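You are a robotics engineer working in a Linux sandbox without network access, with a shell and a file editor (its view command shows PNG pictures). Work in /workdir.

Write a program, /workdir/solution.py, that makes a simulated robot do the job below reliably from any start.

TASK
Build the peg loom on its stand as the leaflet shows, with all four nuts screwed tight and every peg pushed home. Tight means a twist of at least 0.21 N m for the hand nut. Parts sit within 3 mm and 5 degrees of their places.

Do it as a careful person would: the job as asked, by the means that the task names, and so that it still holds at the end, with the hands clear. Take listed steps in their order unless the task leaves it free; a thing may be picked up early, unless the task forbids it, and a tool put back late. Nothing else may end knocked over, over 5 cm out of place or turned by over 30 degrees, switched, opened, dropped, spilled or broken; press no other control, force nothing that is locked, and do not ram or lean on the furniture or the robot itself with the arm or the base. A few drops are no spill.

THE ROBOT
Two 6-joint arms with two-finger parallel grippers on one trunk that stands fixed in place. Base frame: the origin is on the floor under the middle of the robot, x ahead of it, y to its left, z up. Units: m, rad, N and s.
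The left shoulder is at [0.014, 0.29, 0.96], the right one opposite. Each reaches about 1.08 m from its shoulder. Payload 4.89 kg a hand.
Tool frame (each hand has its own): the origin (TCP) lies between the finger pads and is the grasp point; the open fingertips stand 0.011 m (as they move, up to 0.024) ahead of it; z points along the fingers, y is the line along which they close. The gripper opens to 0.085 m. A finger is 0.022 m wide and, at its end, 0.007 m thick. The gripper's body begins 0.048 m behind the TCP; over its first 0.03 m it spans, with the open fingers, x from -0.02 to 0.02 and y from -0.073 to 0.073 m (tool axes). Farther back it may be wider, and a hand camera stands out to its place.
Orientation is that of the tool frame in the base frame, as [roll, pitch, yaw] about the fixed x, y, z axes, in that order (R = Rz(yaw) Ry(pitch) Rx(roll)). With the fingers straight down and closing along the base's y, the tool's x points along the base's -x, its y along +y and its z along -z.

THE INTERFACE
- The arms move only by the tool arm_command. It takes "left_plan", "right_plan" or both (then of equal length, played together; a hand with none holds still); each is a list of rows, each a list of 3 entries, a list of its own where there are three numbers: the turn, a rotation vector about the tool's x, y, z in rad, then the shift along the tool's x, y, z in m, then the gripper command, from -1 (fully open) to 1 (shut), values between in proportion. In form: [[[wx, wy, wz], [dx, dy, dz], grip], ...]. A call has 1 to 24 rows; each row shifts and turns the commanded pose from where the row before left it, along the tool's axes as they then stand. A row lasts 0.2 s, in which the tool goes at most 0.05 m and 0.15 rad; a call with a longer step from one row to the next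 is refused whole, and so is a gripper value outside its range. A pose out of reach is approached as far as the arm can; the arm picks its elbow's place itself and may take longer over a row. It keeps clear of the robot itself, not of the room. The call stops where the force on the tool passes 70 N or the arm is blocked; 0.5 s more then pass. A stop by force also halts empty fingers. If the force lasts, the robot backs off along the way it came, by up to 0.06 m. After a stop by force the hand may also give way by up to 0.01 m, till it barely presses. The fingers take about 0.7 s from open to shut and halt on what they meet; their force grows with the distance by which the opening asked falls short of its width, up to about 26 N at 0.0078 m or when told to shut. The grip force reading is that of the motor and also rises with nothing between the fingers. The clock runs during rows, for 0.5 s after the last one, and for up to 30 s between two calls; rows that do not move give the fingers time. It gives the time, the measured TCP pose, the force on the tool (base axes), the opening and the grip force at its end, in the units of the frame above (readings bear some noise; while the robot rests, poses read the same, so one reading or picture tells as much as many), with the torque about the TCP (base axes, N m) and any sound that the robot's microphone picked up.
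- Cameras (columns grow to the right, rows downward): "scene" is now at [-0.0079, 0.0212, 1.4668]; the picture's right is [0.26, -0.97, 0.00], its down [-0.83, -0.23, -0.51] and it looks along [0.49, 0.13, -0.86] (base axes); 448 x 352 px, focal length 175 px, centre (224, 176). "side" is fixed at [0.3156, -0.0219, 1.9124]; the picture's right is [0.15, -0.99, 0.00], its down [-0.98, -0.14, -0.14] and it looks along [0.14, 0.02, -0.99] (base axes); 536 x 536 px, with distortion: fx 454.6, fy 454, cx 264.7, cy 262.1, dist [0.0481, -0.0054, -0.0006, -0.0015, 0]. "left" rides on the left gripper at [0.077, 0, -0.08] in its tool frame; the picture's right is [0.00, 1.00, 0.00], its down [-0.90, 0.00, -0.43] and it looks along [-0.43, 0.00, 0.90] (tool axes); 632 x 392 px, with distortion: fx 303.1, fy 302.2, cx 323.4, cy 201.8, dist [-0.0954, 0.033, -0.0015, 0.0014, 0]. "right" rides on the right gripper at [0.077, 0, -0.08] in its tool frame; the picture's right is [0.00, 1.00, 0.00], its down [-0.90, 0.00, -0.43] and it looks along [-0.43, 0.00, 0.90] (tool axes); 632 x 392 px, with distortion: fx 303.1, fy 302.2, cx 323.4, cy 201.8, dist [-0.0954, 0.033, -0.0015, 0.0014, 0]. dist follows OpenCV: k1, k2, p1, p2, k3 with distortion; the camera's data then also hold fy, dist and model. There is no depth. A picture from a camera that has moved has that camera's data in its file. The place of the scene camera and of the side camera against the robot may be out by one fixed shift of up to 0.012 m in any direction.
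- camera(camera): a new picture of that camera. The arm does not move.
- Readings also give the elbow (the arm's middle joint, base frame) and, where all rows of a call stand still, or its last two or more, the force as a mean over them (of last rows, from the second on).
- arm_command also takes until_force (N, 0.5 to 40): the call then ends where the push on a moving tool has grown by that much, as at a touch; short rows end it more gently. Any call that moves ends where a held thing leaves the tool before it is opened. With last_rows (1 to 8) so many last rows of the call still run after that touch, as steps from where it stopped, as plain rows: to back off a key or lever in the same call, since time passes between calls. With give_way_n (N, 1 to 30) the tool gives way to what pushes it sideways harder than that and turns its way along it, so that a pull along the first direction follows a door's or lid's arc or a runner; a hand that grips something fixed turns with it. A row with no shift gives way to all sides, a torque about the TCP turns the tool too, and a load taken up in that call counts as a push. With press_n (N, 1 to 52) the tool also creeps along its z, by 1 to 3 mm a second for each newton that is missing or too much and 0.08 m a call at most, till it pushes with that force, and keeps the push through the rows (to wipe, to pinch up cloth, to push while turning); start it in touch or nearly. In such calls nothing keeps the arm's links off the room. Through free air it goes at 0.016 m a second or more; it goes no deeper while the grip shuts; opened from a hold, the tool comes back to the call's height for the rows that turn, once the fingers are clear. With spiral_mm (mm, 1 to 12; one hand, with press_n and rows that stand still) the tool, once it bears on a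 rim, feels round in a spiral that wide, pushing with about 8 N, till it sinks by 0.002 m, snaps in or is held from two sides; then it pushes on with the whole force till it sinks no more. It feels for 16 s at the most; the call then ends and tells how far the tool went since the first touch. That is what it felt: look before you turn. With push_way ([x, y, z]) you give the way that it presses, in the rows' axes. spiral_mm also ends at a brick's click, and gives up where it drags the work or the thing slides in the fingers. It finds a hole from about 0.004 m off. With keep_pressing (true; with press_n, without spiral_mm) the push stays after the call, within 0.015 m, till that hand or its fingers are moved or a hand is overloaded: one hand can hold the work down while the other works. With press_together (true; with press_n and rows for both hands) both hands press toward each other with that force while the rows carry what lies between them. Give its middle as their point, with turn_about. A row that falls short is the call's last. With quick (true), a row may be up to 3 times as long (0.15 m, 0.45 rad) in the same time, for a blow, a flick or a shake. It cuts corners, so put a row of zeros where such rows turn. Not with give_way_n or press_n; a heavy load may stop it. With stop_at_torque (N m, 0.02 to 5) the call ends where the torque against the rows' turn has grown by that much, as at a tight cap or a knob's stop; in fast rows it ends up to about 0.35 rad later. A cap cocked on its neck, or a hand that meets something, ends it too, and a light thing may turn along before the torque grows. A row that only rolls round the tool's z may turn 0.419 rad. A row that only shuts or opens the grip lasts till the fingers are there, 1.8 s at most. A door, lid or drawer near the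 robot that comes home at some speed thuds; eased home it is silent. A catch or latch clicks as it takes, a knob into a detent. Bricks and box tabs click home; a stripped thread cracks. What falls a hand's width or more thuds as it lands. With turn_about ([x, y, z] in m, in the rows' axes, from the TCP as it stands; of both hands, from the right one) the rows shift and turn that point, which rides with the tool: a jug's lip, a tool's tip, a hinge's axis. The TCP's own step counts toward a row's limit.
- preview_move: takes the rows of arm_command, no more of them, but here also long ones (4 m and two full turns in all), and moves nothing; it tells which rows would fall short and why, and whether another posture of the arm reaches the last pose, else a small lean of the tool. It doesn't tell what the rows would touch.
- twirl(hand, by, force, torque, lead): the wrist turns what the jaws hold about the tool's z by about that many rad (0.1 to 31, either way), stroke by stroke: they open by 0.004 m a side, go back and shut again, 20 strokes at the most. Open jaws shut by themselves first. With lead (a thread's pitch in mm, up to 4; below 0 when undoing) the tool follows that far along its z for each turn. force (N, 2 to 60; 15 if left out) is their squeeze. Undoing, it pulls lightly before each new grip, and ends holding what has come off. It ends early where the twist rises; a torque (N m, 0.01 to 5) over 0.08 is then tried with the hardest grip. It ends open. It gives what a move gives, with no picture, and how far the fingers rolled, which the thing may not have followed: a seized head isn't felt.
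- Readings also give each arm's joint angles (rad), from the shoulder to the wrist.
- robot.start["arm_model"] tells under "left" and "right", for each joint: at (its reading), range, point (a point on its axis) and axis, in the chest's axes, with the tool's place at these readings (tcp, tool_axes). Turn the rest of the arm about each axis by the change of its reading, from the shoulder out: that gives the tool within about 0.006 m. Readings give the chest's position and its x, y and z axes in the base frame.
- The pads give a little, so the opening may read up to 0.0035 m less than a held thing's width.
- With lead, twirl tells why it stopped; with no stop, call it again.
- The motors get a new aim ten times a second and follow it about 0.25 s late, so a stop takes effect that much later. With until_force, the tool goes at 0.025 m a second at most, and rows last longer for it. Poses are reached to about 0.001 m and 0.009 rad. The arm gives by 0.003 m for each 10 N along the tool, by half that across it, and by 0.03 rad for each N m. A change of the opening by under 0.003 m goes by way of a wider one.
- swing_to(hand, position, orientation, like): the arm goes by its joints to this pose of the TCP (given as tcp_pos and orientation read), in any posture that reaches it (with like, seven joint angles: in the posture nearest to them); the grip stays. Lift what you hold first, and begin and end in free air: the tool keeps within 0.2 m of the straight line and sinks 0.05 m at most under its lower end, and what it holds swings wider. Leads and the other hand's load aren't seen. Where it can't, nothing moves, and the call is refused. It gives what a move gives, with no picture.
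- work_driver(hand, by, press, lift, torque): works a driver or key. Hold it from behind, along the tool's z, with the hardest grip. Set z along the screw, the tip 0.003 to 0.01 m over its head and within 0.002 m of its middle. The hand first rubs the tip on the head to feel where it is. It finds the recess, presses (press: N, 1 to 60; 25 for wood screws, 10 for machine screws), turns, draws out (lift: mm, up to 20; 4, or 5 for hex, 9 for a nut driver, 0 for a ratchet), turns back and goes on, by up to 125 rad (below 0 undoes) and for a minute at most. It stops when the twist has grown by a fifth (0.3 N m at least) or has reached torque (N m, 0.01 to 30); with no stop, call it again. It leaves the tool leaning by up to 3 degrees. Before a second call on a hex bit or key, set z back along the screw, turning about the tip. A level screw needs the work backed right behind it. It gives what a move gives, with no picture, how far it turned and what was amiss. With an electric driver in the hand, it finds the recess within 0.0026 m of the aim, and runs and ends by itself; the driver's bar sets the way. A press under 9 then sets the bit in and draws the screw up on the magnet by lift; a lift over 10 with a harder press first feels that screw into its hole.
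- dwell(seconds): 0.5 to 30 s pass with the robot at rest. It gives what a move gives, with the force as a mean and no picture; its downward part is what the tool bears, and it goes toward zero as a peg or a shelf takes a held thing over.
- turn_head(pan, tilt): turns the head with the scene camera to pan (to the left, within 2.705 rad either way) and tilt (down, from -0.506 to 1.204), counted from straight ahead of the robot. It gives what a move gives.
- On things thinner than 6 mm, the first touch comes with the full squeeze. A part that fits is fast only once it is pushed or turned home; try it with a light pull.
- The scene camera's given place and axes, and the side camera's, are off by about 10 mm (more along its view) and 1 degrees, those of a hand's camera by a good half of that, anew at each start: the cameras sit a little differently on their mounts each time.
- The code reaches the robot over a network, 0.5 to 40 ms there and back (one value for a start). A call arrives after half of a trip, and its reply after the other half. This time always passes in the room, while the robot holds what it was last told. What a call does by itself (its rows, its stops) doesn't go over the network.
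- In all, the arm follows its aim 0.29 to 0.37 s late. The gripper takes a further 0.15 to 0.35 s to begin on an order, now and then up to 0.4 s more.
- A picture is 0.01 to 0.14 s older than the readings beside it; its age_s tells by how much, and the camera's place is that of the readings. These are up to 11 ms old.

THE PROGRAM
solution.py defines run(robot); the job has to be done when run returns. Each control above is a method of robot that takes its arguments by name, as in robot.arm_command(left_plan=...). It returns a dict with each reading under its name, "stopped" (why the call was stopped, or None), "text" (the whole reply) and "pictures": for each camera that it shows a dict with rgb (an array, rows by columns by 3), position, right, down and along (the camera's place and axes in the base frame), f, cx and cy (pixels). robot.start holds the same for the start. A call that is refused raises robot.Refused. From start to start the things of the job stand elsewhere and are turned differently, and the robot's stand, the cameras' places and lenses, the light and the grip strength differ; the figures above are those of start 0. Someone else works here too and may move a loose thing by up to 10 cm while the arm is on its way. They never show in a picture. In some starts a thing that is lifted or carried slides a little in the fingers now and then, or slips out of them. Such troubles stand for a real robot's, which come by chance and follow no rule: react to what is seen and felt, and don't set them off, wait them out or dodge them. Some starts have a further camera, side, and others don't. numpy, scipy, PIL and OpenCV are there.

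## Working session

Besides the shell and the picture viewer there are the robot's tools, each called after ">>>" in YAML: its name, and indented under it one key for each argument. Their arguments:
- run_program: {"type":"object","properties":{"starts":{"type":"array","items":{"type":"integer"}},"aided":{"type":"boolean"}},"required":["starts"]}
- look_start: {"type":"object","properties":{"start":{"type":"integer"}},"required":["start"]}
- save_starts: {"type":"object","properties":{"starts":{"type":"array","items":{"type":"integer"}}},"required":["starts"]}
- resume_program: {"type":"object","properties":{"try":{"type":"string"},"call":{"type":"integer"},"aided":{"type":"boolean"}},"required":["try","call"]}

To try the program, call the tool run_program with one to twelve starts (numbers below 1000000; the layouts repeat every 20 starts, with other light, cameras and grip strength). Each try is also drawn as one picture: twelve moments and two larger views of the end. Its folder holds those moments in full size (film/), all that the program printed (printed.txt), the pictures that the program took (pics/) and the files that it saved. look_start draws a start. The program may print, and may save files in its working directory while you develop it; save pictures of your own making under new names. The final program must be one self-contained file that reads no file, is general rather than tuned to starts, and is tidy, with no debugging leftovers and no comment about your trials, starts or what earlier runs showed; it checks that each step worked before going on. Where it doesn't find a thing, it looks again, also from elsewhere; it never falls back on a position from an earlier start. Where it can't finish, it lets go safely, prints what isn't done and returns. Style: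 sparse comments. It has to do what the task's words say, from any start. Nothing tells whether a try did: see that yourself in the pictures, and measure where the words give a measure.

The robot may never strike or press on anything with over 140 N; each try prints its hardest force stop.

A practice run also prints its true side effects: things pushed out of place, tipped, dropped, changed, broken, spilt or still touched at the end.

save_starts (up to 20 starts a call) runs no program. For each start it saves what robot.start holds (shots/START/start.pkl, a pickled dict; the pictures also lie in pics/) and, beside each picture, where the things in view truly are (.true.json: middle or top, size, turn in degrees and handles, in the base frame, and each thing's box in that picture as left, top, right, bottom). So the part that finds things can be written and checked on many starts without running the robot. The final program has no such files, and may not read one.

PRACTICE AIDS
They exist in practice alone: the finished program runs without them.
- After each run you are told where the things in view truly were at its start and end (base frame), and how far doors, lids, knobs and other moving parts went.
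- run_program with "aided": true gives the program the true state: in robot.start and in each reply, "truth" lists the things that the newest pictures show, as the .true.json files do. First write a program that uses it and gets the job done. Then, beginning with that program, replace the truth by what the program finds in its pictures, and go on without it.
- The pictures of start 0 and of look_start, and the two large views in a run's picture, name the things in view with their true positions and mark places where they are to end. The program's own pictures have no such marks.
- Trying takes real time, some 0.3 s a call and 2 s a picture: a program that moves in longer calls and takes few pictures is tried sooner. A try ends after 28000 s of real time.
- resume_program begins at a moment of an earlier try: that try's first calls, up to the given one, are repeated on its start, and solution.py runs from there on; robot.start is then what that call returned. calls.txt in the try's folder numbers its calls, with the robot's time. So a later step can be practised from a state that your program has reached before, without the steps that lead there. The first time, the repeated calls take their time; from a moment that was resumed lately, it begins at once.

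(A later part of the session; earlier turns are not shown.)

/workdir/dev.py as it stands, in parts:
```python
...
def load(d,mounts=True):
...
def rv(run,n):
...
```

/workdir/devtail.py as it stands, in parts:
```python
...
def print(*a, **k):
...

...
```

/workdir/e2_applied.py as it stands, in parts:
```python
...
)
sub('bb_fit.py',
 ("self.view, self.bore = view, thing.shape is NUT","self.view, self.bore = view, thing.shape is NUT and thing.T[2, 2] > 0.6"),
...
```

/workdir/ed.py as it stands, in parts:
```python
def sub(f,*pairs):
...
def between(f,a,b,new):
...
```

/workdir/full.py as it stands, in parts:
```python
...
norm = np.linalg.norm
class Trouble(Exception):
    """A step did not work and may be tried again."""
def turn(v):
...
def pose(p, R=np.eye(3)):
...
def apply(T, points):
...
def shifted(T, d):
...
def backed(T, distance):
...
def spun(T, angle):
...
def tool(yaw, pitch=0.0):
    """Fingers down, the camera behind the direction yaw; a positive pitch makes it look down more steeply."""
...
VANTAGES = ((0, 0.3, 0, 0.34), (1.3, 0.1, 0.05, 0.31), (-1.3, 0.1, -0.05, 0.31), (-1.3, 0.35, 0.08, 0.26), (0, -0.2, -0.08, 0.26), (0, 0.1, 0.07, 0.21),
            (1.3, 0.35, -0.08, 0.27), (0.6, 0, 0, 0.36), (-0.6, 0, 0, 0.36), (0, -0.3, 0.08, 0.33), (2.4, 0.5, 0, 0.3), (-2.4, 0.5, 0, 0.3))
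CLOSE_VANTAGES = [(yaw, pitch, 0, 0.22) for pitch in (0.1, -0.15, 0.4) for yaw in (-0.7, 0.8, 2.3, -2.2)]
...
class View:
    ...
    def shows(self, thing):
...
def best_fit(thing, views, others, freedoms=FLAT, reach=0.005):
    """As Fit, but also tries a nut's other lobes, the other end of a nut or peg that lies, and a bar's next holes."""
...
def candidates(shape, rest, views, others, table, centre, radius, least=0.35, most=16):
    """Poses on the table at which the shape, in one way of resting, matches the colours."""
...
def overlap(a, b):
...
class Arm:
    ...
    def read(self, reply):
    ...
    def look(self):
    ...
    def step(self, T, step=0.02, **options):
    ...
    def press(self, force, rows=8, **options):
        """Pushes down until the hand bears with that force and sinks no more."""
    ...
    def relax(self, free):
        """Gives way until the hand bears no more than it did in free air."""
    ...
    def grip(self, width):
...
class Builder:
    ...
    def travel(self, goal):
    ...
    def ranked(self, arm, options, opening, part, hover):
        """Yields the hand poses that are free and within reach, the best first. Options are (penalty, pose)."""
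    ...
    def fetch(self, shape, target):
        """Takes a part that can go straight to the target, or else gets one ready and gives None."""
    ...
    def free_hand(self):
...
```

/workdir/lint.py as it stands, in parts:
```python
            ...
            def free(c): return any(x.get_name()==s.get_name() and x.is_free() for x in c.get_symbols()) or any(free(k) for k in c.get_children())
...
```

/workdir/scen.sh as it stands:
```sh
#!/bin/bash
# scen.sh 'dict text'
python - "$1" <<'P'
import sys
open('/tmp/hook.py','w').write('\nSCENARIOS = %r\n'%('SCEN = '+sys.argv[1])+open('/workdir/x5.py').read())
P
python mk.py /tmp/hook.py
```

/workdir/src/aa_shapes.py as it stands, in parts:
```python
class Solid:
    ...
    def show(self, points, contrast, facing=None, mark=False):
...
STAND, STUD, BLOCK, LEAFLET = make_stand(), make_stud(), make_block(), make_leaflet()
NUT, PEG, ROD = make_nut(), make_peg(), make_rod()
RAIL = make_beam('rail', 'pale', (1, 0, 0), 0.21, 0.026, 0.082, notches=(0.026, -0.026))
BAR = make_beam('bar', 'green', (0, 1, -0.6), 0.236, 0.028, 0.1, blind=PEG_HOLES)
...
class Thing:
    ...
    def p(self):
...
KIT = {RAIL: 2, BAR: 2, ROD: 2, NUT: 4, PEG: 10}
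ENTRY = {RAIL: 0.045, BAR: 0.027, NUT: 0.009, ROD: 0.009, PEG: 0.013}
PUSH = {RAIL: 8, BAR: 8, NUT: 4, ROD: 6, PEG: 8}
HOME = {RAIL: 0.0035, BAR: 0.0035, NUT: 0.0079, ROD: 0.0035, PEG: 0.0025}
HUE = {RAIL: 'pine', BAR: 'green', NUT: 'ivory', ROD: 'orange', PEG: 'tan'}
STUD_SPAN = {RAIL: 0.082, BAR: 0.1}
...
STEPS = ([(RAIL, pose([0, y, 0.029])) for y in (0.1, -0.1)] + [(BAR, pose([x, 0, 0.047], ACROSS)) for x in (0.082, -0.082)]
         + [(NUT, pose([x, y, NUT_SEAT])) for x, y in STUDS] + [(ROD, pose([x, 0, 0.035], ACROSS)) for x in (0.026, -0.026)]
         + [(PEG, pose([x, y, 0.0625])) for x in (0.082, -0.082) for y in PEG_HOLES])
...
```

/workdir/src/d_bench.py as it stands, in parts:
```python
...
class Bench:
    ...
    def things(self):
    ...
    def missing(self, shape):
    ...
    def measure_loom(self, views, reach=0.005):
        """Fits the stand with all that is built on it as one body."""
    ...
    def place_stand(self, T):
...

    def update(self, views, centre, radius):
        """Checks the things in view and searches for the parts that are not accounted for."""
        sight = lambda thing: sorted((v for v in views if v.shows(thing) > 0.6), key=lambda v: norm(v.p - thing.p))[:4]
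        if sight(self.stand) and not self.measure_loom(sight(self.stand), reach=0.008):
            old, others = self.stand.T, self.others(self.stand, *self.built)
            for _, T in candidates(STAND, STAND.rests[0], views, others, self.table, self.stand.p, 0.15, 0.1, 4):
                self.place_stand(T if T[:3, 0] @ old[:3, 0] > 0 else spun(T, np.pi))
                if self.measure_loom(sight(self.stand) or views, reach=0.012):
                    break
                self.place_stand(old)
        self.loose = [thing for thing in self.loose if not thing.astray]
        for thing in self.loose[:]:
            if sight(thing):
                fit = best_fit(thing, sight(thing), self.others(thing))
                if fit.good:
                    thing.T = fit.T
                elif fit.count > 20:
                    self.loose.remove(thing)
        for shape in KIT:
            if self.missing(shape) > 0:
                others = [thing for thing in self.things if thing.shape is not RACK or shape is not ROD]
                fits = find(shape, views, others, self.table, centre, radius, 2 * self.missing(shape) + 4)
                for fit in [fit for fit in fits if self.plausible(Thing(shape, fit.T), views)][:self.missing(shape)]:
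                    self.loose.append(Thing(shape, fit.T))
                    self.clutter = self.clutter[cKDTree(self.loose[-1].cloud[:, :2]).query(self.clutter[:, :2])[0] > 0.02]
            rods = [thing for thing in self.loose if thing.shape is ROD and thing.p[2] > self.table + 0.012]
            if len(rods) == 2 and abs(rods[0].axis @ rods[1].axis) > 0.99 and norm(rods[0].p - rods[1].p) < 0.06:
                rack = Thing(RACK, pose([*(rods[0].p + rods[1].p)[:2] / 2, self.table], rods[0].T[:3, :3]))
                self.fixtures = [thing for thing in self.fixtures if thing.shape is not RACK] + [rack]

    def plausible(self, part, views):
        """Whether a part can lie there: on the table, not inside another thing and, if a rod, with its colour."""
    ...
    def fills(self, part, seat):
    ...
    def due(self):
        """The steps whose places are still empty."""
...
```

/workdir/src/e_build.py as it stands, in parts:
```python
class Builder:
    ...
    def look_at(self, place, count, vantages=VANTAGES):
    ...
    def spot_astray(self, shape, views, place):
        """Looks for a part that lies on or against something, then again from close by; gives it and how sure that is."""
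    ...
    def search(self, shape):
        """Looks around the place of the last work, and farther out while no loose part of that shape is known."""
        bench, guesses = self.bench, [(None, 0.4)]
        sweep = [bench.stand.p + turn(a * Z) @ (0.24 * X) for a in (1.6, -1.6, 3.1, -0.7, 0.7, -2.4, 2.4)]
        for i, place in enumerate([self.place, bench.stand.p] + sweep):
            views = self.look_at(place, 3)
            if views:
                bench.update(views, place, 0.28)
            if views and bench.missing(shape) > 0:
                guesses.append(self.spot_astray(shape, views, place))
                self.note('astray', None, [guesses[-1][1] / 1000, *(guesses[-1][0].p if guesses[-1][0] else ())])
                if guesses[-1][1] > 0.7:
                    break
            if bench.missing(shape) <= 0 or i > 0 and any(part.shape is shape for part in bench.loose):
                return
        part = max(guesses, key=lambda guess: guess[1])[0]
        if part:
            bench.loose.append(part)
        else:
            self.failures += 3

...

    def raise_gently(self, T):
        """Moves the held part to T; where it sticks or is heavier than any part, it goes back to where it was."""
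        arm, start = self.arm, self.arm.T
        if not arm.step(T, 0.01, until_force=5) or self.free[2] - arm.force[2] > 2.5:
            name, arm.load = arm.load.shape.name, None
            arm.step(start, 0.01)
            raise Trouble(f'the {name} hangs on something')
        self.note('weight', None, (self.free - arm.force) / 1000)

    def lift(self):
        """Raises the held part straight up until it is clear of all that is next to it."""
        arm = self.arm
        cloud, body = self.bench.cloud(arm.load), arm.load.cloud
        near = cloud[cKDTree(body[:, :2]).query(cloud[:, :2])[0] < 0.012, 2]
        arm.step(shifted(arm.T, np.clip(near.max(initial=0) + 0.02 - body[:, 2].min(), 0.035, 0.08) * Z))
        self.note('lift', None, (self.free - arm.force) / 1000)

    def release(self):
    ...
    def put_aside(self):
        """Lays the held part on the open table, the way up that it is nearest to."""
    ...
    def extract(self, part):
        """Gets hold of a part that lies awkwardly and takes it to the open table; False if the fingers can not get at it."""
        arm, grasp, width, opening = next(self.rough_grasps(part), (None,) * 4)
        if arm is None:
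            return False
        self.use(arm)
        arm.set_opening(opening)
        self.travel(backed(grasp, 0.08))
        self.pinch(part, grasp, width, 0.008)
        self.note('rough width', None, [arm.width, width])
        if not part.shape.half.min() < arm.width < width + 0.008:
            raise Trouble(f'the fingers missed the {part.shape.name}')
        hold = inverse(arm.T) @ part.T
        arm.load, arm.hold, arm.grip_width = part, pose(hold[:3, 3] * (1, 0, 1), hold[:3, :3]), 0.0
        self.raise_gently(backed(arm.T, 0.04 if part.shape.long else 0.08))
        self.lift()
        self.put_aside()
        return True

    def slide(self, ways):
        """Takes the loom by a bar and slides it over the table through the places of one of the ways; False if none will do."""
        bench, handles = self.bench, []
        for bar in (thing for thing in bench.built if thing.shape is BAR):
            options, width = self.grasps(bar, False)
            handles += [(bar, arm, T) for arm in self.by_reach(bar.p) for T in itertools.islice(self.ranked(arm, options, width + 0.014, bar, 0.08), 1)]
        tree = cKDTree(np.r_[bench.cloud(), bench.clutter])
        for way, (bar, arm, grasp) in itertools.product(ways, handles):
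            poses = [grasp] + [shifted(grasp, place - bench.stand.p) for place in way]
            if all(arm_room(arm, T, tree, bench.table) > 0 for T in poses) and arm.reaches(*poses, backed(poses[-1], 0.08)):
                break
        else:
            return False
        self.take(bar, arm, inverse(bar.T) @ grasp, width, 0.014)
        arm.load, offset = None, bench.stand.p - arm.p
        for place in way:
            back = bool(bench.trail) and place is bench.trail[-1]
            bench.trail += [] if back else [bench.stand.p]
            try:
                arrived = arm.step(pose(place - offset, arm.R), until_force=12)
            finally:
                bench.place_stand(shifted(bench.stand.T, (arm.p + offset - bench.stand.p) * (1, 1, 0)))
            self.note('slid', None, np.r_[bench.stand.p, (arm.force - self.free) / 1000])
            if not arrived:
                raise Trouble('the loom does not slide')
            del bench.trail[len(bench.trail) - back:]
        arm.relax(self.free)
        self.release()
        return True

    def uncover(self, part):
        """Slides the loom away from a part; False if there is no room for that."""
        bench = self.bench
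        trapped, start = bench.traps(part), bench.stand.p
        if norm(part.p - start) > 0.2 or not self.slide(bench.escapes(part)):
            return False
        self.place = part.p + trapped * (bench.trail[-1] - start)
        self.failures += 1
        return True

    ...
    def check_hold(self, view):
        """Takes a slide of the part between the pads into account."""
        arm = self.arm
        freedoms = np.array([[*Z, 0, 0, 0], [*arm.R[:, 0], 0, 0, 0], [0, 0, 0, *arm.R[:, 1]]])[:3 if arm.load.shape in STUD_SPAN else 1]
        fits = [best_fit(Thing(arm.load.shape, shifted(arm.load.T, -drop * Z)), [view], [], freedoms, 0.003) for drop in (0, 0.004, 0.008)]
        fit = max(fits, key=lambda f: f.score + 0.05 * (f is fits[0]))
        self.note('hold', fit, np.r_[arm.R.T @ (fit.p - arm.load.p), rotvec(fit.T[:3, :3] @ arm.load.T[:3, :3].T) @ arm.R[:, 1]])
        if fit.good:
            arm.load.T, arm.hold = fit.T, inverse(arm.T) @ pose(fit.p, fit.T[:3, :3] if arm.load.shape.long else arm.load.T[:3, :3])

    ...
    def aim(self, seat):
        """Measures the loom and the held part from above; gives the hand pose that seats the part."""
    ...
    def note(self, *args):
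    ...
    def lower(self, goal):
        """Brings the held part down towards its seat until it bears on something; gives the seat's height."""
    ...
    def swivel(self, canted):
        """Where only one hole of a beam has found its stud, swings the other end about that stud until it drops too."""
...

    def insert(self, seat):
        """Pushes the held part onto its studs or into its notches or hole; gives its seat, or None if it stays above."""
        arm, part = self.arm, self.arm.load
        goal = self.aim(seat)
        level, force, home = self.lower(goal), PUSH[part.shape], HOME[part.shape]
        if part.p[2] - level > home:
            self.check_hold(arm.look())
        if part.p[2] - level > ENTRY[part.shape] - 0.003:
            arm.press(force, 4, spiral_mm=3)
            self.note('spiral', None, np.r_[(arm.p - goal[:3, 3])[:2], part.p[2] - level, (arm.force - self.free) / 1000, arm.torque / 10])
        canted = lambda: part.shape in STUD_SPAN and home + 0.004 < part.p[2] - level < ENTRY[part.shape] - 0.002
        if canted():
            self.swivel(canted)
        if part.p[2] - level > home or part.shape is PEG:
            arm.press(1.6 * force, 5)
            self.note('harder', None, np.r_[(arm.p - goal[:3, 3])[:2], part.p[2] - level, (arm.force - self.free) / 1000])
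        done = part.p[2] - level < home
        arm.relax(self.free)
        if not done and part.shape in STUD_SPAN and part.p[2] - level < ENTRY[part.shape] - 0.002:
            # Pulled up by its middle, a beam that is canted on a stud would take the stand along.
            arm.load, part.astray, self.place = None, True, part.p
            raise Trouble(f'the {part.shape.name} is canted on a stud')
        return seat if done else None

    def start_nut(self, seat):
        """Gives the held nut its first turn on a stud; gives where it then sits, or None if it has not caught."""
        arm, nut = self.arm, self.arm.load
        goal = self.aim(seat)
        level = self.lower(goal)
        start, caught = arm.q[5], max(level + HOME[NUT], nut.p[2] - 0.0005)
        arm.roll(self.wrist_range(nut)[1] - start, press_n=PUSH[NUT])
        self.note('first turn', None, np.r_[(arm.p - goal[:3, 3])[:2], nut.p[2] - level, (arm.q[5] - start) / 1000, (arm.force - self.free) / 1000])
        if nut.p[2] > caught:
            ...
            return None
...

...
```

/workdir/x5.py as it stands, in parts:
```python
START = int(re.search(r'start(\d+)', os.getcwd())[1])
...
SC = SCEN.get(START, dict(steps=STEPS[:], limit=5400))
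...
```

```bash
cd /workdir; cat ed.py; cp -r src src_bak4; cat > e10.py <<'E'
from ed import *
E='src/e_build.py';D='src/d_bench.py';S='src/aa_shapes.py'
sub(S,"HOME = {RAIL: 0.0035, BAR: 0.0035, NUT: 0.0079, ROD: 0.0035, PEG: 0.0025}","HOME = {RAIL: 0.011, BAR: 0.011, NUT: 0.0079, ROD: 0.006, PEG: 0.0025}")
between(E,"    def insert(self, seat):","    def start_nut(",'''    def insert(self, seat):
        """Pushes the held part onto its studs or into its notches or hole; gives its seat, or None if it stays above."""
        arm, part = self.arm, self.arm.load
        level, force = self.lower(self.aim(seat)), PUSH[part.shape]
        depth = lambda: level + ENTRY[part.shape] - part.p[2]
        canted = lambda: part.shape in STUD_SPAN and 0.002 < depth() < 0.016
        if part.p[2] - level > HOME[part.shape]:
            self.check_hold(arm.look())
        if depth() < 0.003:
            arm.press(force, 4, spiral_mm=3)
            self.note('spiral', None, np.r_[part.p[2] - level, (arm.force - self.free) / 1000, arm.torque / 10])
        if canted():
            self.swivel(canted)
        arm.press(1.6 * force, 5)
        self.note('harder', None, np.r_[part.p[2] - level, (arm.force - self.free) / 1000])
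        home, caught = part.p[2] - level < HOME[part.shape], canted()
        arm.relax(self.free)
        if caught:
            # Pulled up by its middle, a beam that is canted on a stud would take the stand along.
            arm.load, part.astray, self.place = None, True, part.p
            raise Trouble(f'the {part.shape.name} is canted on a stud')
        return seat if home else None

''')
sub(E,'''        if fit.good:
            arm.load.T, arm.hold =''','''        slid = fit.quality > 0.13 and fit.marks > 0.45 and fit.p[2] < arm.load.p[2] - 0.002
        if arm.load.shape is not ROD and (fit.good or slid):
            arm.load.T, arm.hold =''')
sub(E,'''"""Takes a slide of the part between the pads into account."""''','''"""Takes a slide of the part between the pads into account; that of a smooth rod does not show."""''')
between(E,"    def raise_gently(self, T):","    def lift(self):","")
sub(E,'''        self.raise_gently(backed(arm.T, 0.04 if part.shape.long else 0.08))
        self.lift()
        self.put_aside()
''','''        start = arm.T
        clear = arm.step(backed(start, 0.04 if part.shape.long else 0.08), 0.01, until_force=6)
        if clear:
            self.lift()
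        if not clear or self.free[2] - arm.force[2] > 2.5:
            arm.load = None
            arm.step(start, 0.01)
            raise Trouble(f'the {part.shape.name} hangs on something')
        self.put_aside()
''')
between(E,"        arm.load, offset = None, bench.stand.p - arm.p","    def uncover(",'''        arm.load, offset = None, bench.stand.p - arm.p
        try:
            for place in way:
                back = bool(bench.trail) and place is bench.trail[-1]
                bench.trail += [] if back else [bench.stand.p]
                arrived = arm.step(pose(place - offset, arm.R), until_force=30)
                bench.place_stand(shifted(bench.stand.T, (arm.p + offset - bench.stand.p) * (1, 1, 0)))
                self.note('slid', None, np.r_[bench.stand.p, (arm.force - self.free) / 1000])
                if not arrived:
                    raise Trouble('the loom does not slide')
                del bench.trail[len(bench.trail) - back:]
        finally:
            arm.relax(self.free)
            self.release()
        return True

''')
between(E,"        bench, guesses = self.bench, [(None, 0.4)]","        part = max(guesses",'''        bench, guesses, located = self.bench, [(None, 0.4)], False
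        sweep = [bench.stand.p + turn(a * Z) @ (0.24 * X) for a in (1.6, -1.6, 3.1, -0.7, 0.7, -2.4, 2.4)]
        for i, place in enumerate([self.place, bench.stand.p] + sweep):
            views = self.look_at(place, 3)
            located |= bool(views) and bench.update(views, place, 0.28)
            if views and bench.missing(shape) > 0:
                guesses.append(self.spot_astray(shape, views, place))
                self.note('astray', None, [guesses[-1][1] / 1000, *(guesses[-1][0].p if guesses[-1][0] else ())])
                if guesses[-1][1] > 0.7:
                    break
            if located and (bench.missing(shape) <= 0 or i > 0 and any(part.shape is shape for part in bench.loose)):
                return
''')
between(D,"    def update(self, views, centre, radius):","        self.loose = [thing for thing in self.loose if not thing.astray]",'''    def locate_loom(self, views):
        """Measures the loom, and searches for it nearby if it is not where it was; False if it is not found."""
        old, others = self.stand.T, self.others(self.stand, *self.built)
        if self.measure_loom(views, 0.008):
            return True
        for _, T in candidates(STAND, STAND.rests[0], views, others, self.table, self.stand.p, 0.2, 0.1, 4):
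            self.place_stand(T if T[:3, 0] @ old[:3, 0] > 0 else spun(T, np.pi))
            if self.measure_loom(views, 0.012):
                return True
        self.place_stand(old)
        return False

    def update(self, views, centre, radius):
        """Checks the things in view and searches for the parts that are not accounted for; False if the loom is not seen."""
        sight = lambda thing: sorted((v for v in views if v.shows(thing) > 0.6), key=lambda v: norm(v.p - thing.p))[:4]
        located = bool(sight(self.stand)) and self.locate_loom(sight(self.stand))
''')
sub(D,'''        for shape in KIT:
            if self.missing(shape) > 0:
                others = [thing''','''        for shape, seat in self.due():
            part = Thing(shape, self.stand.T @ seat)
            if self.missing(shape) > 0 and sight(part) and not any(overlap(thing, part) for thing in self.loose):
                fit = best_fit(part, sight(part), self.others(self.stand), reach=0.003)
                self.note('seat ' + shape.name, fit, fit.p - part.p)
                part.T = fit.T
                self.loose += [part] * bool(fit.good and self.fills(part, seat))
        for shape in KIT:
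            if self.missing(shape) > 0:
                others = [thing''')
sub(D,'''+ [rack]
''','''+ [rack]
        return located
''')
E
python e10.py; python mk.py; python lint.py | grep -v "unused local"
cat > t36.py <<'E'
# fits at empty and filled seats
from dev import *
import collections
R=collections.defaultdict(list)
rng=np.random.default_rng(0)
for run in [d.split('/')[-1] for d in sorted(glob.glob('runs/03[67]_start*'))]:
    log=open('runs/%s/log.txt'%run).read().split('\n')
    groups=[];cur=[]
    for l in log:
        w=l.split()
        if len(w)>3 and w[3]=='look': cur.append(int(w[0]))
        elif len(w)>3 and w[3]=='update':
            if len(cur)>=2 and cur[-1]>55: groups.append(cur[-3:])
            cur=[]
    for g in [groups[i] for i in rng.permutation(len(groups))[:3]]:
        try: data=[rv(run,n) for n in g]
        except Exception as e: continue
        views=[d[0] for d in data];things=data[-1][1];stand=things[0]
        sight = lambda thing: sorted((v for v in views if v.shows(thing) > 0.6), key=lambda v: norm(v.p - thing.p))[:4]
        for shape,seat in STEPS[:12]+STEPS[17:19]:
            part=Thing(shape,stand.T@seat)
            there=[t for t in things if t.shape is shape and norm(t.p-part.p)<0.009]
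            if not sight(part): continue
            fit=best_fit(part,sight(part),[t for t in things[1:] if t not in there],reach=0.003)
            ok=fit.good and norm(fit.p-part.p)<0.0025
            R[shape.name,bool(there)].append((round(fit.quality,2),round(fit.marks,2),bool(ok),run[-2:],g[-1]))
for k,v in sorted(R.items()):
    q=np.array([x[0] for x in v]);print(k,len(v),'ok',sum(x[2] for x in v),np.percentile(q,[0,10,50,90,100]),[x for x in v if x[2]!=k[1]][:6])
E
time python t36.py
```

```text
def sub(f,*pairs):
    f='/workdir/src/'+f
    s=open(f).read()
    for a,b in pairs:
        assert a in s,(f,a)
        s=s.replace(a,b)
    open(f,'w').write(s)
def between(f,a,b,new):
    p='/workdir/src/'+f; s=open(p).read(); i=s.index(a); j=s.index(b,i) if b else len(s)
    open(p,'w').write(s[:i]+new+s[j:])
1990 lines
undefined PROXY log
undefined PROXY _install
undefined BUILDER look
undefined PROXY look
undefined PROXY run
undefined BUILDER run
unused globals ['ACROSS', 'run', 'os', 'copy', '_look']
never set set()
never read {'__init__', '__getattr__', 'truth'}
('bar', False) 10 ok 0 [0.    0.    0.015 0.1   0.1  ] []
('bar', True) 50 ok 43 [0.01  0.636 0.92  0.96  0.98 ] [(np.float64(0.03), np.float64(0.12), False, '46', 521), (np.float64(0.01), np.float64(0.27), False, '46', 515), (np.float64(0.98), np.float64(0.87), False, '60', 494), (np.float64(0.79), np.float64(0.78), False, '65', 214), (np.float64(0.78), np.float64(0.7), False, '65', 536), (np.float64(0.98), np.float64(0.95), False, '69', 374)]
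('nut', False) 99 ok 0 [0.    0.05  0.11  0.172 0.23 ] []
('nut', True) 6 ok 6 [0.79  0.805 0.89  0.92  0.92 ] []
('peg', False) 116 ok 0 [0.   0.   0.   0.02 0.12] []
('peg', True) 7 ok 5 [0.06  0.312 0.63  0.718 0.73 ] [(np.float64(0.06), np.float64(0.5), False, '46', 521), (np.float64(0.73), np.float64(0.5), False, '60', 494)]
('rail', False) 4 ok 0 [0.    0.06  0.24  0.392 0.44 ] []
('rail', True) 61 ok 52 [0.   0.67 0.87 0.97 0.98] [(np.float64(0.0), np.float64(0.03), False, '21', 246), (np.float64(0.0), np.float64(0.02), False, '21', 681), (np.float64(0.0), np.float64(0.02), False, '21', 513), (np.float64(0.78), np.float64(0.5), False, '49', 397), (np.float64(0.83), np.float64(0.12), False, '49', 346), (np.float64(0.84), np.float64(0.96), False, '60', 494)]
('rod', False) 37 ok 1 [0.    0.006 0.13  0.35  0.81 ] [(np.float64(0.81), np.float64(0.5), True, '22', 214)]
('rod', True) 30 ok 24 [0.58  0.6   0.825 0.901 0.92 ] [(np.float64(0.87), np.float64(0.5), False, '65', 214), (np.float64(0.92), np.float64(0.5), False, '65', 214), (np.float64(0.84), np.float64(0.5), False, '65', 536), (np.float64(0.9), np.float64(0.5), False, '65', 515), (np.float64(0.91), np.float64(0.5), False, '65', 515), (np.float64(0.9), np.float64(0.5), False, '78', 837)]Traceback (most recent call last):
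  File "/workdir/e10.py", line 3, in <module>
    sub(S,"HOME = {RAIL: 0.0035, BAR: 0.0035, NUT: 0.0079, ROD: 0.0035, PEG: 0.0025}","HOME = {RAIL: 0.011, BAR: 0.011, NUT: 0.0079, ROD: 0.006, PEG: 0.0025}")
    ~~~^^^^^^^^^^^^^^^^^^^^^^^^^^^^^^^^^^^^^^^^^^^^^^^^^^^^^^^^^^^^^^^^^^^^^^^^^^^^^^^^^^^^^^^^^^^^^^^^^^^^^^^^^^^^^^^^^^^^^^^^^^^^^^^^^^^^^^^^^^^^^^^^^^^^^^^^
  File "/workdir/ed.py", line 3, in sub
    s=open(f).read()
      ~~~~^^^
FileNotFoundError: [Errno 2] No such file or directory: '/workdir/src/src/aa_shapes.py'

real	1m9.301s
user	1m9.090s
sys	0m0.753s
```

```bash
cd /workdir; cat >> ed.py <<'E'
def rep(f,a,b): sub(f,(a,b))
E,D,S,F,V,A='e_build.py','d_bench.py','aa_shapes.py','bb_fit.py','b_view.py','c_arm.py'
E
sed -i '2d; s/^sub(/rep(/' e10.py; python e10.py; python mk.py; python lint.py | grep -v "unused local"; python t8.py 034_start22:208 >/dev/null; python - <<'E'
import pickle,glob
d=pickle.load(open('/workdir/runs/037_start65/view_0634.pkl','rb'))
for t in d['truth']:
    if 'peg' in str(t)[:60]: print(t)
E
```

```text
2000 lines
undefined PROXY log
undefined PROXY _install
undefined BUILDER look
undefined PROXY look
undefined PROXY run
undefined BUILDER run
unused globals ['ACROSS', 'run', 'os', 'copy', '_look']
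never set set()
never read {'__getattr__', 'truth', '__init__'}
{'name': 'peg bar', 'centre': [0.569, 0.214, 0.787], 'size': [0.236, 0.028, 0.018], 'yaw': -94.0, 'tilt': 0, 'foot_top_z': [0.778, 0.796]}
{'name': 'warp peg', 'centre': [0.268, 0.003, 0.76], 'size': [0.013, 0.013, 0.039], 'yaw': 81.0, 'tilt': 0, 'foot_top_z': [0.74, 0.779]}
{'name': 'warp peg', 'centre': [0.306, -0.081, 0.76], 'size': [0.013, 0.013, 0.039], 'yaw': -73.0, 'tilt': 0, 'foot_top_z': [0.74, 0.779]}
{'name': 'warp peg', 'centre': [0.348, -0.08, 0.76], 'size': [0.013, 0.013, 0.039], 'yaw': -148.0, 'tilt': 0, 'foot_top_z': [0.74, 0.779]}
{'name': 'warp peg', 'centre': [0.567, 0.183, 0.802], 'size': [0.013, 0.013, 0.039], 'yaw': 48.0, 'tilt': 0, 'foot_top_z': [0.783, 0.822]}
{'name': 'warp peg', 'centre': [0.487, 0.242, 0.776], 'size': [0.013, 0.013, 0.039], 'yaw': -32.0, 'tilt': 0, 'foot_top_z': [0.756, 0.795]}
{'name': 'peg bar', 'centre': [0.405, 0.227, 0.787], 'size': [0.236, 0.028, 0.018], 'yaw': -94.0, 'tilt': 0, 'foot_top_z': [0.778, 0.796]}
{'name': 'warp peg', 'centre': [0.545, 0.317, 0.797], 'size': [0.013, 0.013, 0.039], 'yaw': -34.0, 'tilt': 0, 'foot_top_z': [0.778, 0.817]}
{'name': 'warp peg', 'centre': [0.424, -0.186, 0.76], 'size': [0.013, 0.013, 0.039], 'yaw': -21.0, 'tilt': 0, 'foot_top_z': [0.74, 0.779]}
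{'name': 'warp peg', 'centre': [0.569, 0.214, 0.802], 'size': [0.013, 0.013, 0.039], 'yaw': -116.0, 'tilt': 0, 'foot_top_z': [0.783, 0.822]}
{'name': 'warp peg', 'centre': [0.565, 0.152, 0.802], 'size': [0.013, 0.013, 0.039], 'yaw': -46.0, 'tilt': 0, 'foot_top_z': [0.783, 0.822]}
```

```bash
cd /workdir; cat >> x5.py <<'E'


_withdraw = Builder.withdraw


def withdraw(self):
    rng = np.random.default_rng(START)
    for shape, count in SC.get('litter', ()):
        spots = [(rng.uniform(-0.01, 0.01), rng.uniform(-0.07, -0.02)), (rng.uniform(-0.01, 0.01), rng.uniform(0.02, 0.07)),
                 (rng.choice([-0.05, 0, 0.05]) + rng.uniform(-0.005, 0.005), 0.1), (rng.choice([-0.05, 0, 0.05]) + rng.uniform(-0.005, 0.005), -0.1)]
        for k in rng.permutation(4)[:count]:
            try:
                p = apply(self.bench.stand.T, [*spots[k], rng.uniform(0.09, 0.11)])
                part = None
                for _ in range(3):
                    part = part or self.fetch(shape, pose(p))
                arm = self.arm
                self.lift()
                tilt = rng.choice([0, 0.25, 0.5, 0.7])
                options = [(rng.random() * 3, pose(p, tool(a, tilt)) @ pose(-arm.hold[:3, 3])) for a in np.arange(12) * np.pi / 6]
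                self.travel(next(self.ranked(arm, options, arm.width + 0.012, part, 0.02)))
                arm.load = None
                self.bench.loose.remove(part)
                arm.grip(arm.width + 0.02)
                log('LITTER', shape.name, np.array(spots[k]) * 1000, tilt)
                arm.step(shifted(arm.T, 0.04 * Z))
            except Exception:
                log(traceback.format_exc())
                self.free_hand()
        log('ROUND')
        p = self.bench.stand.p
        self.bench.measure_loom(self.look_at(p + np.r_[rng.uniform(-0.08, 0.08, 2), 0], 3))
        self.bench.measure_loom(self.look_at(p, 3))
        self.look_at(p, 2, VANTAGES[3:])
        self.look_at(p, 4, CLOSE_VANTAGES)
        log('ROUND END')
    _withdraw(self)


Builder.withdraw = withdraw
E
./scen.sh '{**{s: dict(steps=R_+B_+D_, litter=[(PEG,3),(PEG,3),(PEG,2)], limit=3600) for s in (62,63,66,67,68)}, **{s: dict(steps=R_+B_, litter=[(NUT,2),(NUT,2),(PEG,3)], limit=3600) for s in (70,72,75)}, 71: dict(steps=R_+B_+N_[:1]+D_+P_[:4], limit=3600)}'
```

```text
2134 lines
```

>>> run_program:
  starts: [62,63,66,67,68,70,71,72,75]
  aided: true

```text
start 62: the program ran to its end; ended at 822 s after 413 calls; force stops 0; side effects: none; picture: runs/038_start62/film.png
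truly, at the start (base frame, m): loom stand middle [0.479, 0.205, 0.773], turned -178.0 degrees; notched rail middle [0.431, 0.357, 0.749], turned -176.0 degrees; peg bar middle [0.402, 0.408, 0.749], turned 0.0 degrees; lease rod middle [0.244, 0.15, 0.758], turned -107.0 degrees; warp peg middle [0.595, -0.186, 0.76], turned 149.0 degrees; warp peg middle [0.339, -0.136, 0.76], turned -21.0 degrees; warp peg middle [0.293, -0.137, 0.76], turned 166.0 degrees; warp peg middle [0.365, -0.079, 0.76], turned 9.0 degrees; warp peg middle [0.549, -0.027, 0.76], turned -148.0 degrees; notched rail middle [0.337, 0.472, 0.749], turned 0.0 degrees; peg bar middle [0.4, 0.536, 0.749], turned -9.0 degrees; lease rod middle [0.286, 0.138, 0.758], turned -107.0 degrees; warp peg middle [0.319, -0.085, 0.76], turned -137.0 degrees; warp peg middle [0.354, -0.225, 0.76], turned -111.0 degrees; warp peg middle [0.383, -0.143, 0.76], turned 135.0 degrees; warp peg middle [0.241, -0.085, 0.76], turned -58.0 degrees
truly, at the end (base frame, m): loom stand middle [0.479, 0.205, 0.773], turned -178.0 degrees; notched rail middle [0.379, 0.201, 0.769], turned 92.0 degrees; peg bar middle [0.475, 0.287, 0.787], turned 2.0 degrees; lease rod middle [0.48, 0.179, 0.775], turned 2.0 degrees; warp peg middle [0.551, 0.214, 0.769], turned -36.0 degrees; warp peg middle [0.634, 0.262, 0.754], turned 33.0 degrees; warp peg middle [0.293, -0.137, 0.76], turned 166.0 degrees; warp peg middle [0.464, 0.144, 0.747], turned -105.0 degrees; warp peg middle [0.492, 0.14, 0.746], turned 44.0 degrees; notched rail middle [0.579, 0.21, 0.769], turned -87.0 degrees; peg bar middle [0.481, 0.124, 0.787], turned 2.0 degrees; lease rod middle [0.478, 0.231, 0.775], turned -177.0 degrees; warp peg middle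 [0.466, 0.215, 0.763], turned -76.0 degrees; warp peg middle [0.354, -0.225, 0.76], turned -111.0 degrees; warp peg middle [0.422, 0.202, 0.763], turned -68.0 degrees; warp peg middle [0.536, 0.189, 0.763], turned 90.0 degrees
not done: 4 x nut not tight

start 63: the program ran to its end; ended at 806 s after 408 calls; force stops 0; side effects: none; picture: runs/038_start63/film.png
truly, at the start (base frame, m): loom stand middle [0.477, 0.118, 0.773], turned -81.0 degrees; notched rail middle [0.39, 0.282, 0.749], turned 0.0 degrees; peg bar middle [0.408, 0.344, 0.749], turned 1.0 degrees; lease rod middle [0.22, 0.127, 0.758], turned -96.0 degrees; warp peg middle [0.537, -0.149, 0.76], turned 32.0 degrees; warp peg middle [0.581, -0.263, 0.76], turned -72.0 degrees; warp peg middle [0.381, -0.095, 0.76], turned -25.0 degrees; warp peg middle [0.341, -0.26, 0.76], turned -102.0 degrees; warp peg middle [0.387, -0.146, 0.76], turned 122.0 degrees; notched rail middle [0.367, 0.395, 0.749], turned 3.0 degrees; peg bar middle [0.401, 0.493, 0.749], turned 22.0 degrees; lease rod middle [0.264, 0.123, 0.758], turned -96.0 degrees; warp peg middle [0.58, -0.074, 0.76], turned 61.0 degrees; warp peg middle [0.24, -0.047, 0.76], turned 155.0 degrees; warp peg middle [0.345, -0.23, 0.76], turned 91.0 degrees; warp peg middle [0.358, -0.191, 0.76], turned 70.0 degrees
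truly, at the end (base frame, m): loom stand middle [0.477, 0.118, 0.773], turned -81.0 degrees; notched rail middle [0.461, 0.218, 0.769], turned 9.0 degrees; peg bar middle [0.558, 0.132, 0.787], turned -81.0 degrees; lease rod middle [0.451, 0.115, 0.775], turned -81.0 degrees; warp peg middle [0.474, 0.091, 0.763], turned 176.0 degrees; warp peg middle [0.581, -0.263, 0.76], turned -72.0 degrees; warp peg middle [0.483, 0.025, 0.784], turned -175.0 degrees; warp peg middle [0.341, -0.26, 0.76], turned -102.0 degrees; warp peg middle [0.488, 0.346, 0.747], turned 169.0 degrees; notched rail middle [0.493, 0.02, 0.769], turned 9.0 degrees; peg bar middle [0.396, 0.105, 0.787], turned -81.0 degrees; lease rod middle [0.503, 0.124, 0.775], turned -81.0 degrees; warp peg middle [0.433, 0.15, 0.759], turned -170.0 degrees; warp peg middle [0.286, 0.011, 0.747], turned 152.0 degrees; warp peg middle [0.501, 0.048, 0.772], turned 56.0 degrees; warp peg middle [0.454, 0.148, 0.763], turned -141.0 degrees
not done: 4 x nut not tight

start 66: the program ran to its end; ended at 823 s after 383 calls; force stops 0; side effects: none; picture: runs/038_start66/film.png
truly, at the start (base frame, m): loom stand middle [0.574, 0.174, 0.773], turned -90.0 degrees; notched rail middle [0.582, 0.338, 0.749], turned -6.0 degrees; peg bar middle [0.538, 0.395, 0.749], turned -2.0 degrees; lease rod middle [0.334, 0.161, 0.758], turned -82.0 degrees; warp peg middle [0.314, -0.013, 0.76], turned 138.0 degrees; warp peg middle [0.655, -0.061, 0.76], turned -150.0 degrees; warp peg middle [0.407, -0.072, 0.76], turned 44.0 degrees; warp peg middle [0.668, 0.017, 0.76], turned 119.0 degrees; warp peg middle [0.381, -0.03, 0.76], turned 18.0 degrees; notched rail middle [0.559, 0.484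, 0.749], turned -9.0 degrees; peg bar middle [0.494, 0.562, 0.749], turned -5.0 degrees; lease rod middle [0.377, 0.167, 0.758], turned -82.0 degrees; warp peg middle [0.495, -0.186, 0.746], turned 92.0 degrees; warp peg middle [0.63, -0.172, 0.76], turned -86.0 degrees; warp peg middle [0.632, 0.015, 0.76], turned -117.0 degrees; warp peg middle [0.43, -0.127, 0.76], turned 135.0 degrees
truly, at the end (base frame, m): loom stand middle [0.574, 0.174, 0.773], turned -90.0 degrees; notched rail middle [0.574, 0.275, 0.769], turned 0.0 degrees; peg bar middle [0.657, 0.176, 0.787], turned -90.0 degrees; lease rod middle [0.549, 0.175, 0.775], turned -90.0 degrees; warp peg middle [0.576, 0.274, 0.797], turned -116.0 degrees; warp peg middle [0.604, 0.211, 0.761], turned 96.0 degrees; warp peg middle [0.586, 0.1, 0.773], turned -43.0 degrees; warp peg middle [0.588, 0.348, 0.747], turned -159.0 degrees; warp peg middle [0.511, 0.181, 0.747], turned 7.0 degrees; notched rail middle [0.575, 0.075, 0.769], turned 0.0 degrees; peg bar middle [0.493, 0.174, 0.787], turned -90.0 degrees; lease rod middle [0.601, 0.175, 0.775], turned -90.0 degrees; warp peg middle [0.495, -0.186, 0.746], turned 92.0 degrees; warp peg middle [0.63, -0.172, 0.76], turned -86.0 degrees; warp peg middle [0.559, 0.242, 0.763], turned 5.0 degrees; warp peg middle [0.577, 0.207, 0.763], turned -18.0 degrees
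not done: 4 x nut not tight

start 67: the program ran to its end; ended at 847 s after 452 calls; force stops 0; side effects: none; picture: runs/038_start67/film.png
truly, at the start (base frame, m): loom stand middle [0.42, 0.282, 0.773], turned -91.0 degrees; notched rail middle [0.329, 0.44, 0.749], turned -1.0 degrees; peg bar middle [0.323, 0.506, 0.749], turned 0.0 degrees; lease rod middle [0.22, 0.263, 0.758], turned -96.0 degrees; warp peg middle [0.579, 0.164, 0.76], turned -2.0 degrees; warp peg middle [0.579, 0.069, 0.76], turned -6.0 degrees; warp peg middle [0.227, 0.006, 0.76], turned 175.0 degrees; warp peg middle [0.33, -0.133, 0.76], turned 149.0 degrees; warp peg middle [0.555, -0.015, 0.76], turned 122.0 degrees; notched rail middle [0.444, 0.575, 0.749], turned -2.0 degrees; peg bar middle [0.502, 0.634, 0.749], turned -6.0 degrees; lease rod middle [0.264, 0.258, 0.758], turned -96.0 degrees; warp peg middle [0.638, -0.099, 0.76], turned 90.0 degrees; warp peg middle [0.213, 0.09, 0.76], turned 152.0 degrees; warp peg middle [0.564, 0.102, 0.76], turned 96.0 degrees; warp peg middle [0.345, 0.106, 0.76], turned 34.0 degrees
truly, at the end (base frame, m): loom stand middle [0.42, 0.282, 0.773], turned -91.0 degrees; notched rail middle [0.423, 0.382, 0.769], turned -1.0 degrees; peg bar middle [0.503, 0.281, 0.787], turned -91.0 degrees; lease rod middle [0.395, 0.281, 0.775], turned -91.0 degrees; warp peg middle [0.47, 0.378, 0.785], turned 88.0 degrees; warp peg middle [0.379, 0.209, 0.753], turned 82.0 degrees; warp peg middle [0.337, 0.15, 0.746], turned -53.0 degrees; warp peg middle [0.422, 0.235, 0.763], turned 163.0 degrees; warp peg middle [0.465, 0.129, 0.747], turned -3.0 degrees; notched rail middle [0.419, 0.182, 0.769], turned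 -1.0 degrees; peg bar middle [0.339, 0.284, 0.787], turned -91.0 degrees; lease rod middle [0.447, 0.282, 0.775], turned -91.0 degrees; warp peg middle [0.638, -0.099, 0.76], turned 90.0 degrees; warp peg middle [0.418, 0.349, 0.763], turned -177.0 degrees; warp peg middle [0.394, 0.249, 0.762], turned -34.0 degrees; warp peg middle [0.401, 0.283, 0.763], turned 38.0 degrees
trying again: the fingers met something beside the rod
not done: 4 x nut not tight

start 68: the program ran to its end; ended at 890 s after 467 calls; force stops 0; side effects: none; picture: runs/038_start68/film.png
truly, at the start (base frame, m): loom stand middle [0.459, 0.218, 0.773], turned -91.0 degrees; notched rail middle [0.39, 0.382, 0.749], turned 0.0 degrees; peg bar middle [0.409, 0.433, 0.749], turned -3.0 degrees; lease rod middle [0.249, 0.218, 0.758], turned -96.0 degrees; warp peg middle [0.292, -0.085, 0.76], turned -140.0 degrees; warp peg middle [0.659, -0.087, 0.76], turned -54.0 degrees; warp peg middle [0.228, -0.064, 0.76], turned -125.0 degrees; warp peg middle [0.614, -0.074, 0.76], turned -62.0 degrees; warp peg middle [0.238, -0.027, 0.76], turned -108.0 degrees; notched rail middle [0.558, 0.491, 0.749], turned 176.0 degrees; peg bar middle [0.396, 0.571, 0.749], turned 177.0 degrees; lease rod middle [0.293, 0.213, 0.758], turned -96.0 degrees; warp peg middle [0.35, 0.034, 0.76], turned -150.0 degrees; warp peg middle [0.557, 0.071, 0.76], turned 62.0 degrees; warp peg middle [0.525, 0.015, 0.76], turned 72.0 degrees; warp peg middle [0.284, 0.069, 0.76], turned 2.0 degrees
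truly, at the end (base frame, m): loom stand middle [0.459, 0.218, 0.773], turned -91.0 degrees; notched rail middle [0.461, 0.318, 0.769], turned 0.0 degrees; peg bar middle [0.542, 0.218, 0.787], turned -91.0 degrees; lease rod middle [0.434, 0.218, 0.775], turned -91.0 degrees; warp peg middle [0.424, 0.431, 0.747], turned -2.0 degrees; warp peg middle [0.659, -0.087, 0.76], turned -54.0 degrees; warp peg middle [0.228, -0.064, 0.76], turned -125.0 degrees; warp peg middle [0.537, 0.485, 0.747], turned 49.0 degrees; warp peg middle [0.467, 0.16, 0.763], turned -40.0 degrees; notched rail middle [0.459, 0.118, 0.769], turned 179.0 degrees; peg bar middle [0.378, 0.218, 0.787], turned 89.0 degrees; lease rod middle [0.486, 0.219, 0.775], turned -90.0 degrees; warp peg middle [0.466, 0.268, 0.776], turned 166.0 degrees; warp peg middle [0.436, 0.153, 0.762], turned 46.0 degrees; warp peg middle [0.55, 0.289, 0.746], turned 68.0 degrees; warp peg middle [0.46, 0.087, 0.755], turned -115.0 degrees
trying again: the bar has slipped out
not done: 4 x nut not tight

start 70: the program ran to its end; ended at 759 s after 363 calls; force stops 0; side effects: none; picture: runs/038_start70/film.png
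truly, at the start (base frame, m): loom stand middle [0.47, 0.134, 0.773], turned -90.0 degrees; notched rail middle [0.44, 0.282, 0.749], turned 0.0 degrees; peg bar middle [0.385, 0.343, 0.749], turned 6.0 degrees; lease rod middle [0.286, 0.127, 0.758], turned -87.0 degrees; warp peg middle [0.396, -0.168, 0.76], turned -48.0 degrees; warp peg middle [0.414, -0.021, 0.76], turned 157.0 degrees; warp peg middle [0.286, -0.102, 0.76], turned 56.0 degrees; warp peg middle [0.678, -0.042, 0.76], turned 157.0 degrees; warp peg middle [0.421, -0.073, 0.76], turned 16.0 degrees; notched rail middle [0.396, 0.428, 0.749], turned 0.0 degrees; peg bar middle [0.462, 0.507, 0.749], turned -16.0 degrees; lease rod middle [0.33, 0.129, 0.758], turned -87.0 degrees; warp peg middle [0.509, -0.019, 0.76], turned 54.0 degrees; warp peg middle [0.362, -0.21, 0.76], turned 137.0 degrees; warp peg middle [0.377, -0.043, 0.76], turned -96.0 degrees; warp peg middle [0.564, -0.02, 0.76], turned -178.0 degrees
truly, at the end (base frame, m): loom stand middle [0.47, 0.134, 0.773], turned -90.0 degrees; notched rail middle [0.471, 0.234, 0.769], turned 0.0 degrees; peg bar middle [0.552, 0.134, 0.787], turned -90.0 degrees; lease rod middle [0.286, 0.127, 0.758], turned -87.0 degrees; warp peg middle [0.396, -0.168, 0.76], turned -48.0 degrees; warp peg middle [0.521, 0.068, 0.747], turned -95.0 degrees; warp peg middle [0.286, -0.102, 0.76], turned 56.0 degrees; warp peg middle [0.678, -0.042, 0.76], turned 157.0 degrees; warp peg middle [0.421, -0.073, 0.76], turned 16.0 degrees; notched rail middle [0.469, 0.034, 0.769], turned 0.0 degrees; peg bar middle [0.388, 0.135, 0.787], turned -90.0 degrees; lease rod middle [0.33, 0.129, 0.758], turned -87.0 degrees; warp peg middle [0.593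, 0.169, 0.747], turned 96.0 degrees; warp peg middle [0.362, -0.21, 0.76], turned 137.0 degrees; warp peg middle [0.377, -0.043, 0.76], turned -96.0 degrees; warp peg middle [0.507, 0.032, 0.784], turned 87.0 degrees
trying again: the bar was not caught squarely
not done: 4 x nut not tight

start 71: the program ran to its end; ended at 783 s after 383 calls; force stops 0; side effects: none; picture: runs/038_start71/film.png
truly, at the start (base frame, m): loom stand middle [0.565, 0.244, 0.773], turned -88.0 degrees; notched rail middle [0.471, 0.434, 0.749], turned 2.0 degrees; peg bar middle [0.458, 0.485, 0.749], turned 0.0 degrees; lease rod middle [0.323, 0.255, 0.758], turned -91.0 degrees; warp peg middle [0.496, -0.112, 0.76], turned -161.0 degrees; warp peg middle [0.335, 0.103, 0.76], turned -94.0 degrees; warp peg middle [0.641, 0.057, 0.76], turned 173.0 degrees; warp peg middle [0.496, 0.089, 0.76], turned -8.0 degrees; warp peg middle [0.484, 0.058, 0.76], turned -176.0 degrees; notched rail middle [0.543, 0.544, 0.749], turned 1.0 degrees; peg bar middle [0.562, 0.639, 0.749], turned -22.0 degrees; lease rod middle [0.367, 0.254, 0.758], turned -91.0 degrees; warp peg middle [0.672, -0.119, 0.76], turned -12.0 degrees; warp peg middle [0.48, -0.068, 0.76], turned -108.0 degrees; warp peg middle [0.371, 0.066, 0.76], turned 71.0 degrees; warp peg middle [0.716, 0.002, 0.76], turned 168.0 degrees
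truly, at the end (base frame, m): loom stand middle [0.564, 0.246, 0.773], turned -88.0 degrees; notched rail middle [0.56, 0.346, 0.769], turned 2.0 degrees; peg bar middle [0.646, 0.249, 0.787], turned -88.0 degrees; lease rod middle [0.538, 0.245, 0.775], turned -88.0 degrees; warp peg middle [0.496, -0.112, 0.76], turned -161.0 degrees; warp peg middle [0.335, 0.103, 0.76], turned -94.0 degrees; warp peg middle [0.647, 0.218, 0.802], turned -168.0 degrees; warp peg middle [0.646, 0.249, 0.802], turned 14.0 degrees; warp peg middle [0.645, 0.28, 0.802], turned -155.0 degrees; notched rail middle [0.567, 0.146, 0.769], turned 2.0 degrees; peg bar middle [0.483, 0.243, 0.787], turned -88.0 degrees; lease rod middle [0.59, 0.246, 0.775], turned -88.0 degrees; warp peg middle [0.672, -0.119, 0.76], turned -12.0 degrees; warp peg middle [0.48, -0.068, 0.76], turned -108.0 degrees; warp peg middle [0.371, 0.066, 0.76], turned 71.0 degrees; warp peg middle [0.716, 0.002, 0.76], turned 168.0 degrees
not done: 3 x nut not tight

start 72: the program ran to its end; ended at 705 s after 329 calls; force stops 0; side effects: none; picture: runs/038_start72/film.png
truly, at the start (base frame, m): loom stand middle [0.492, 0.11, 0.773], turned -90.0 degrees; notched rail middle [0.438, 0.285, 0.749], turned -171.0 degrees; peg bar middle [0.469, 0.351, 0.749], turned -179.0 degrees; lease rod middle [0.289, 0.115, 0.758], turned -98.0 degrees; warp peg middle [0.675, -0.1, 0.76], turned -138.0 degrees; warp peg middle [0.33, -0.152, 0.76], turned 87.0 degrees; warp peg middle [0.398, -0.246, 0.76], turned 14.0 degrees; warp peg middle [0.296, -0.163, 0.76], turned -97.0 degrees; warp peg middle [0.432, -0.242, 0.76], turned -19.0 degrees; notched rail middle [0.44, 0.4,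 0.749], turned 0.0 degrees; peg bar middle [0.552, 0.474, 0.749], turned 165.0 degrees; lease rod middle [0.333, 0.109, 0.758], turned -98.0 degrees; warp peg middle [0.349, -0.042, 0.76], turned -113.0 degrees; warp peg middle [0.394, -0.118, 0.76], turned -160.0 degrees; warp peg middle [0.304, -0.205, 0.76], turned -77.0 degrees; warp peg middle [0.671, -0.272, 0.76], turned 19.0 degrees
truly, at the end (base frame, m): loom stand middle [0.492, 0.11, 0.773], turned -90.0 degrees; notched rail middle [0.491, 0.211, 0.769], turned 180.0 degrees; peg bar middle [0.574, 0.11, 0.787], turned 90.0 degrees; lease rod middle [0.289, 0.115, 0.758], turned -98.0 degrees; warp peg middle [0.664, -0.073, 0.747], turned -8.0 degrees; warp peg middle [0.33, -0.152, 0.76], turned 87.0 degrees; warp peg middle [0.398, -0.246, 0.76], turned 14.0 degrees; warp peg middle [0.296, -0.163, 0.76], turned -97.0 degrees; warp peg middle [0.432, -0.242, 0.76], turned -19.0 degrees; notched rail middle [0.492, 0.011, 0.769], turned 0.0 degrees; peg bar middle [0.409, 0.111, 0.787], turned 90.0 degrees; lease rod middle [0.333, 0.109, 0.758], turned -98.0 degrees; warp peg middle [0.475, 0.212, 0.784], turned -61.0 degrees; warp peg middle [0.495, 0.05, 0.763], turned 2.0 degrees; warp peg middle [0.304, -0.205, 0.76], turned -77.0 degrees; warp peg middle [0.671, -0.272, 0.76], turned 19.0 degrees
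not done: 4 x nut not tight

start 75: the program ran to its end; ended at 729 s after 324 calls; force stops 0; side effects: none; picture: runs/038_start75/film.png
truly, at the start (base frame, m): loom stand middle [0.737, 0.058, 0.773], turned -141.0 degrees; notched rail middle [0.791, 0.245, 0.749], turned -44.0 degrees; peg bar middle [0.88, 0.237, 0.749], turned -47.0 degrees; lease rod middle [0.562, 0.17, 0.758], turned -133.0 degrees; warp peg middle [0.381, -0.124, 0.76], turned -69.0 degrees; warp peg middle [0.463, -0.221, 0.76], turned -47.0 degrees; warp peg middle [0.626, -0.284, 0.76], turned 59.0 degrees; warp peg middle [0.497, -0.043, 0.76], turned -135.0 degrees; warp peg middle [0.372, 0.013, 0.76], turned 133.0 degrees; notched rail middle [0.882, 0.318, 0.749], turned -46.0 degrees; peg bar middle [1.017, 0.324, 0.749], turned 151.0 degrees; lease rod middle [0.595, 0.14, 0.758], turned -133.0 degrees; warp peg middle [0.546, 0.007, 0.76], turned 2.0 degrees; warp peg middle [0.635, -0.177, 0.76], turned -49.0 degrees; warp peg middle [0.468, 0.0, 0.76], turned -8.0 degrees; warp peg middle [0.445, 0.139, 0.76], turned 104.0 degrees
truly, at the end (base frame, m): loom stand middle [0.737, 0.058, 0.773], turned -141.0 degrees; notched rail middle [0.814, 0.122, 0.769], turned -51.0 degrees; peg bar middle [0.789, -0.005, 0.787], turned -141.0 degrees; lease rod middle [0.562, 0.17, 0.758], turned -133.0 degrees; warp peg middle [0.381, -0.124, 0.76], turned -69.0 degrees; warp peg middle [0.463, -0.221, 0.76], turned -47.0 degrees; warp peg middle [0.626, -0.284, 0.76], turned 59.0 degrees; warp peg middle [0.497, -0.043, 0.76], turned -135.0 degrees; warp peg middle [0.372, 0.013, 0.76], turned 133.0 degrees; notched rail middle [0.659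, -0.006, 0.769], turned -51.0 degrees; peg bar middle [0.685, 0.121, 0.787], turned -141.0 degrees; lease rod middle [0.595, 0.14, 0.758], turned -133.0 degrees; warp peg middle [0.76, 0.082, 0.776], turned -40.0 degrees; warp peg middle [0.791, -0.05, 0.747], turned -66.0 degrees; warp peg middle [0.468, 0.0, 0.76], turned -8.0 degrees; warp peg middle [0.445, 0.139, 0.76], turned 104.0 degrees
not done: 4 x nut not tight
```

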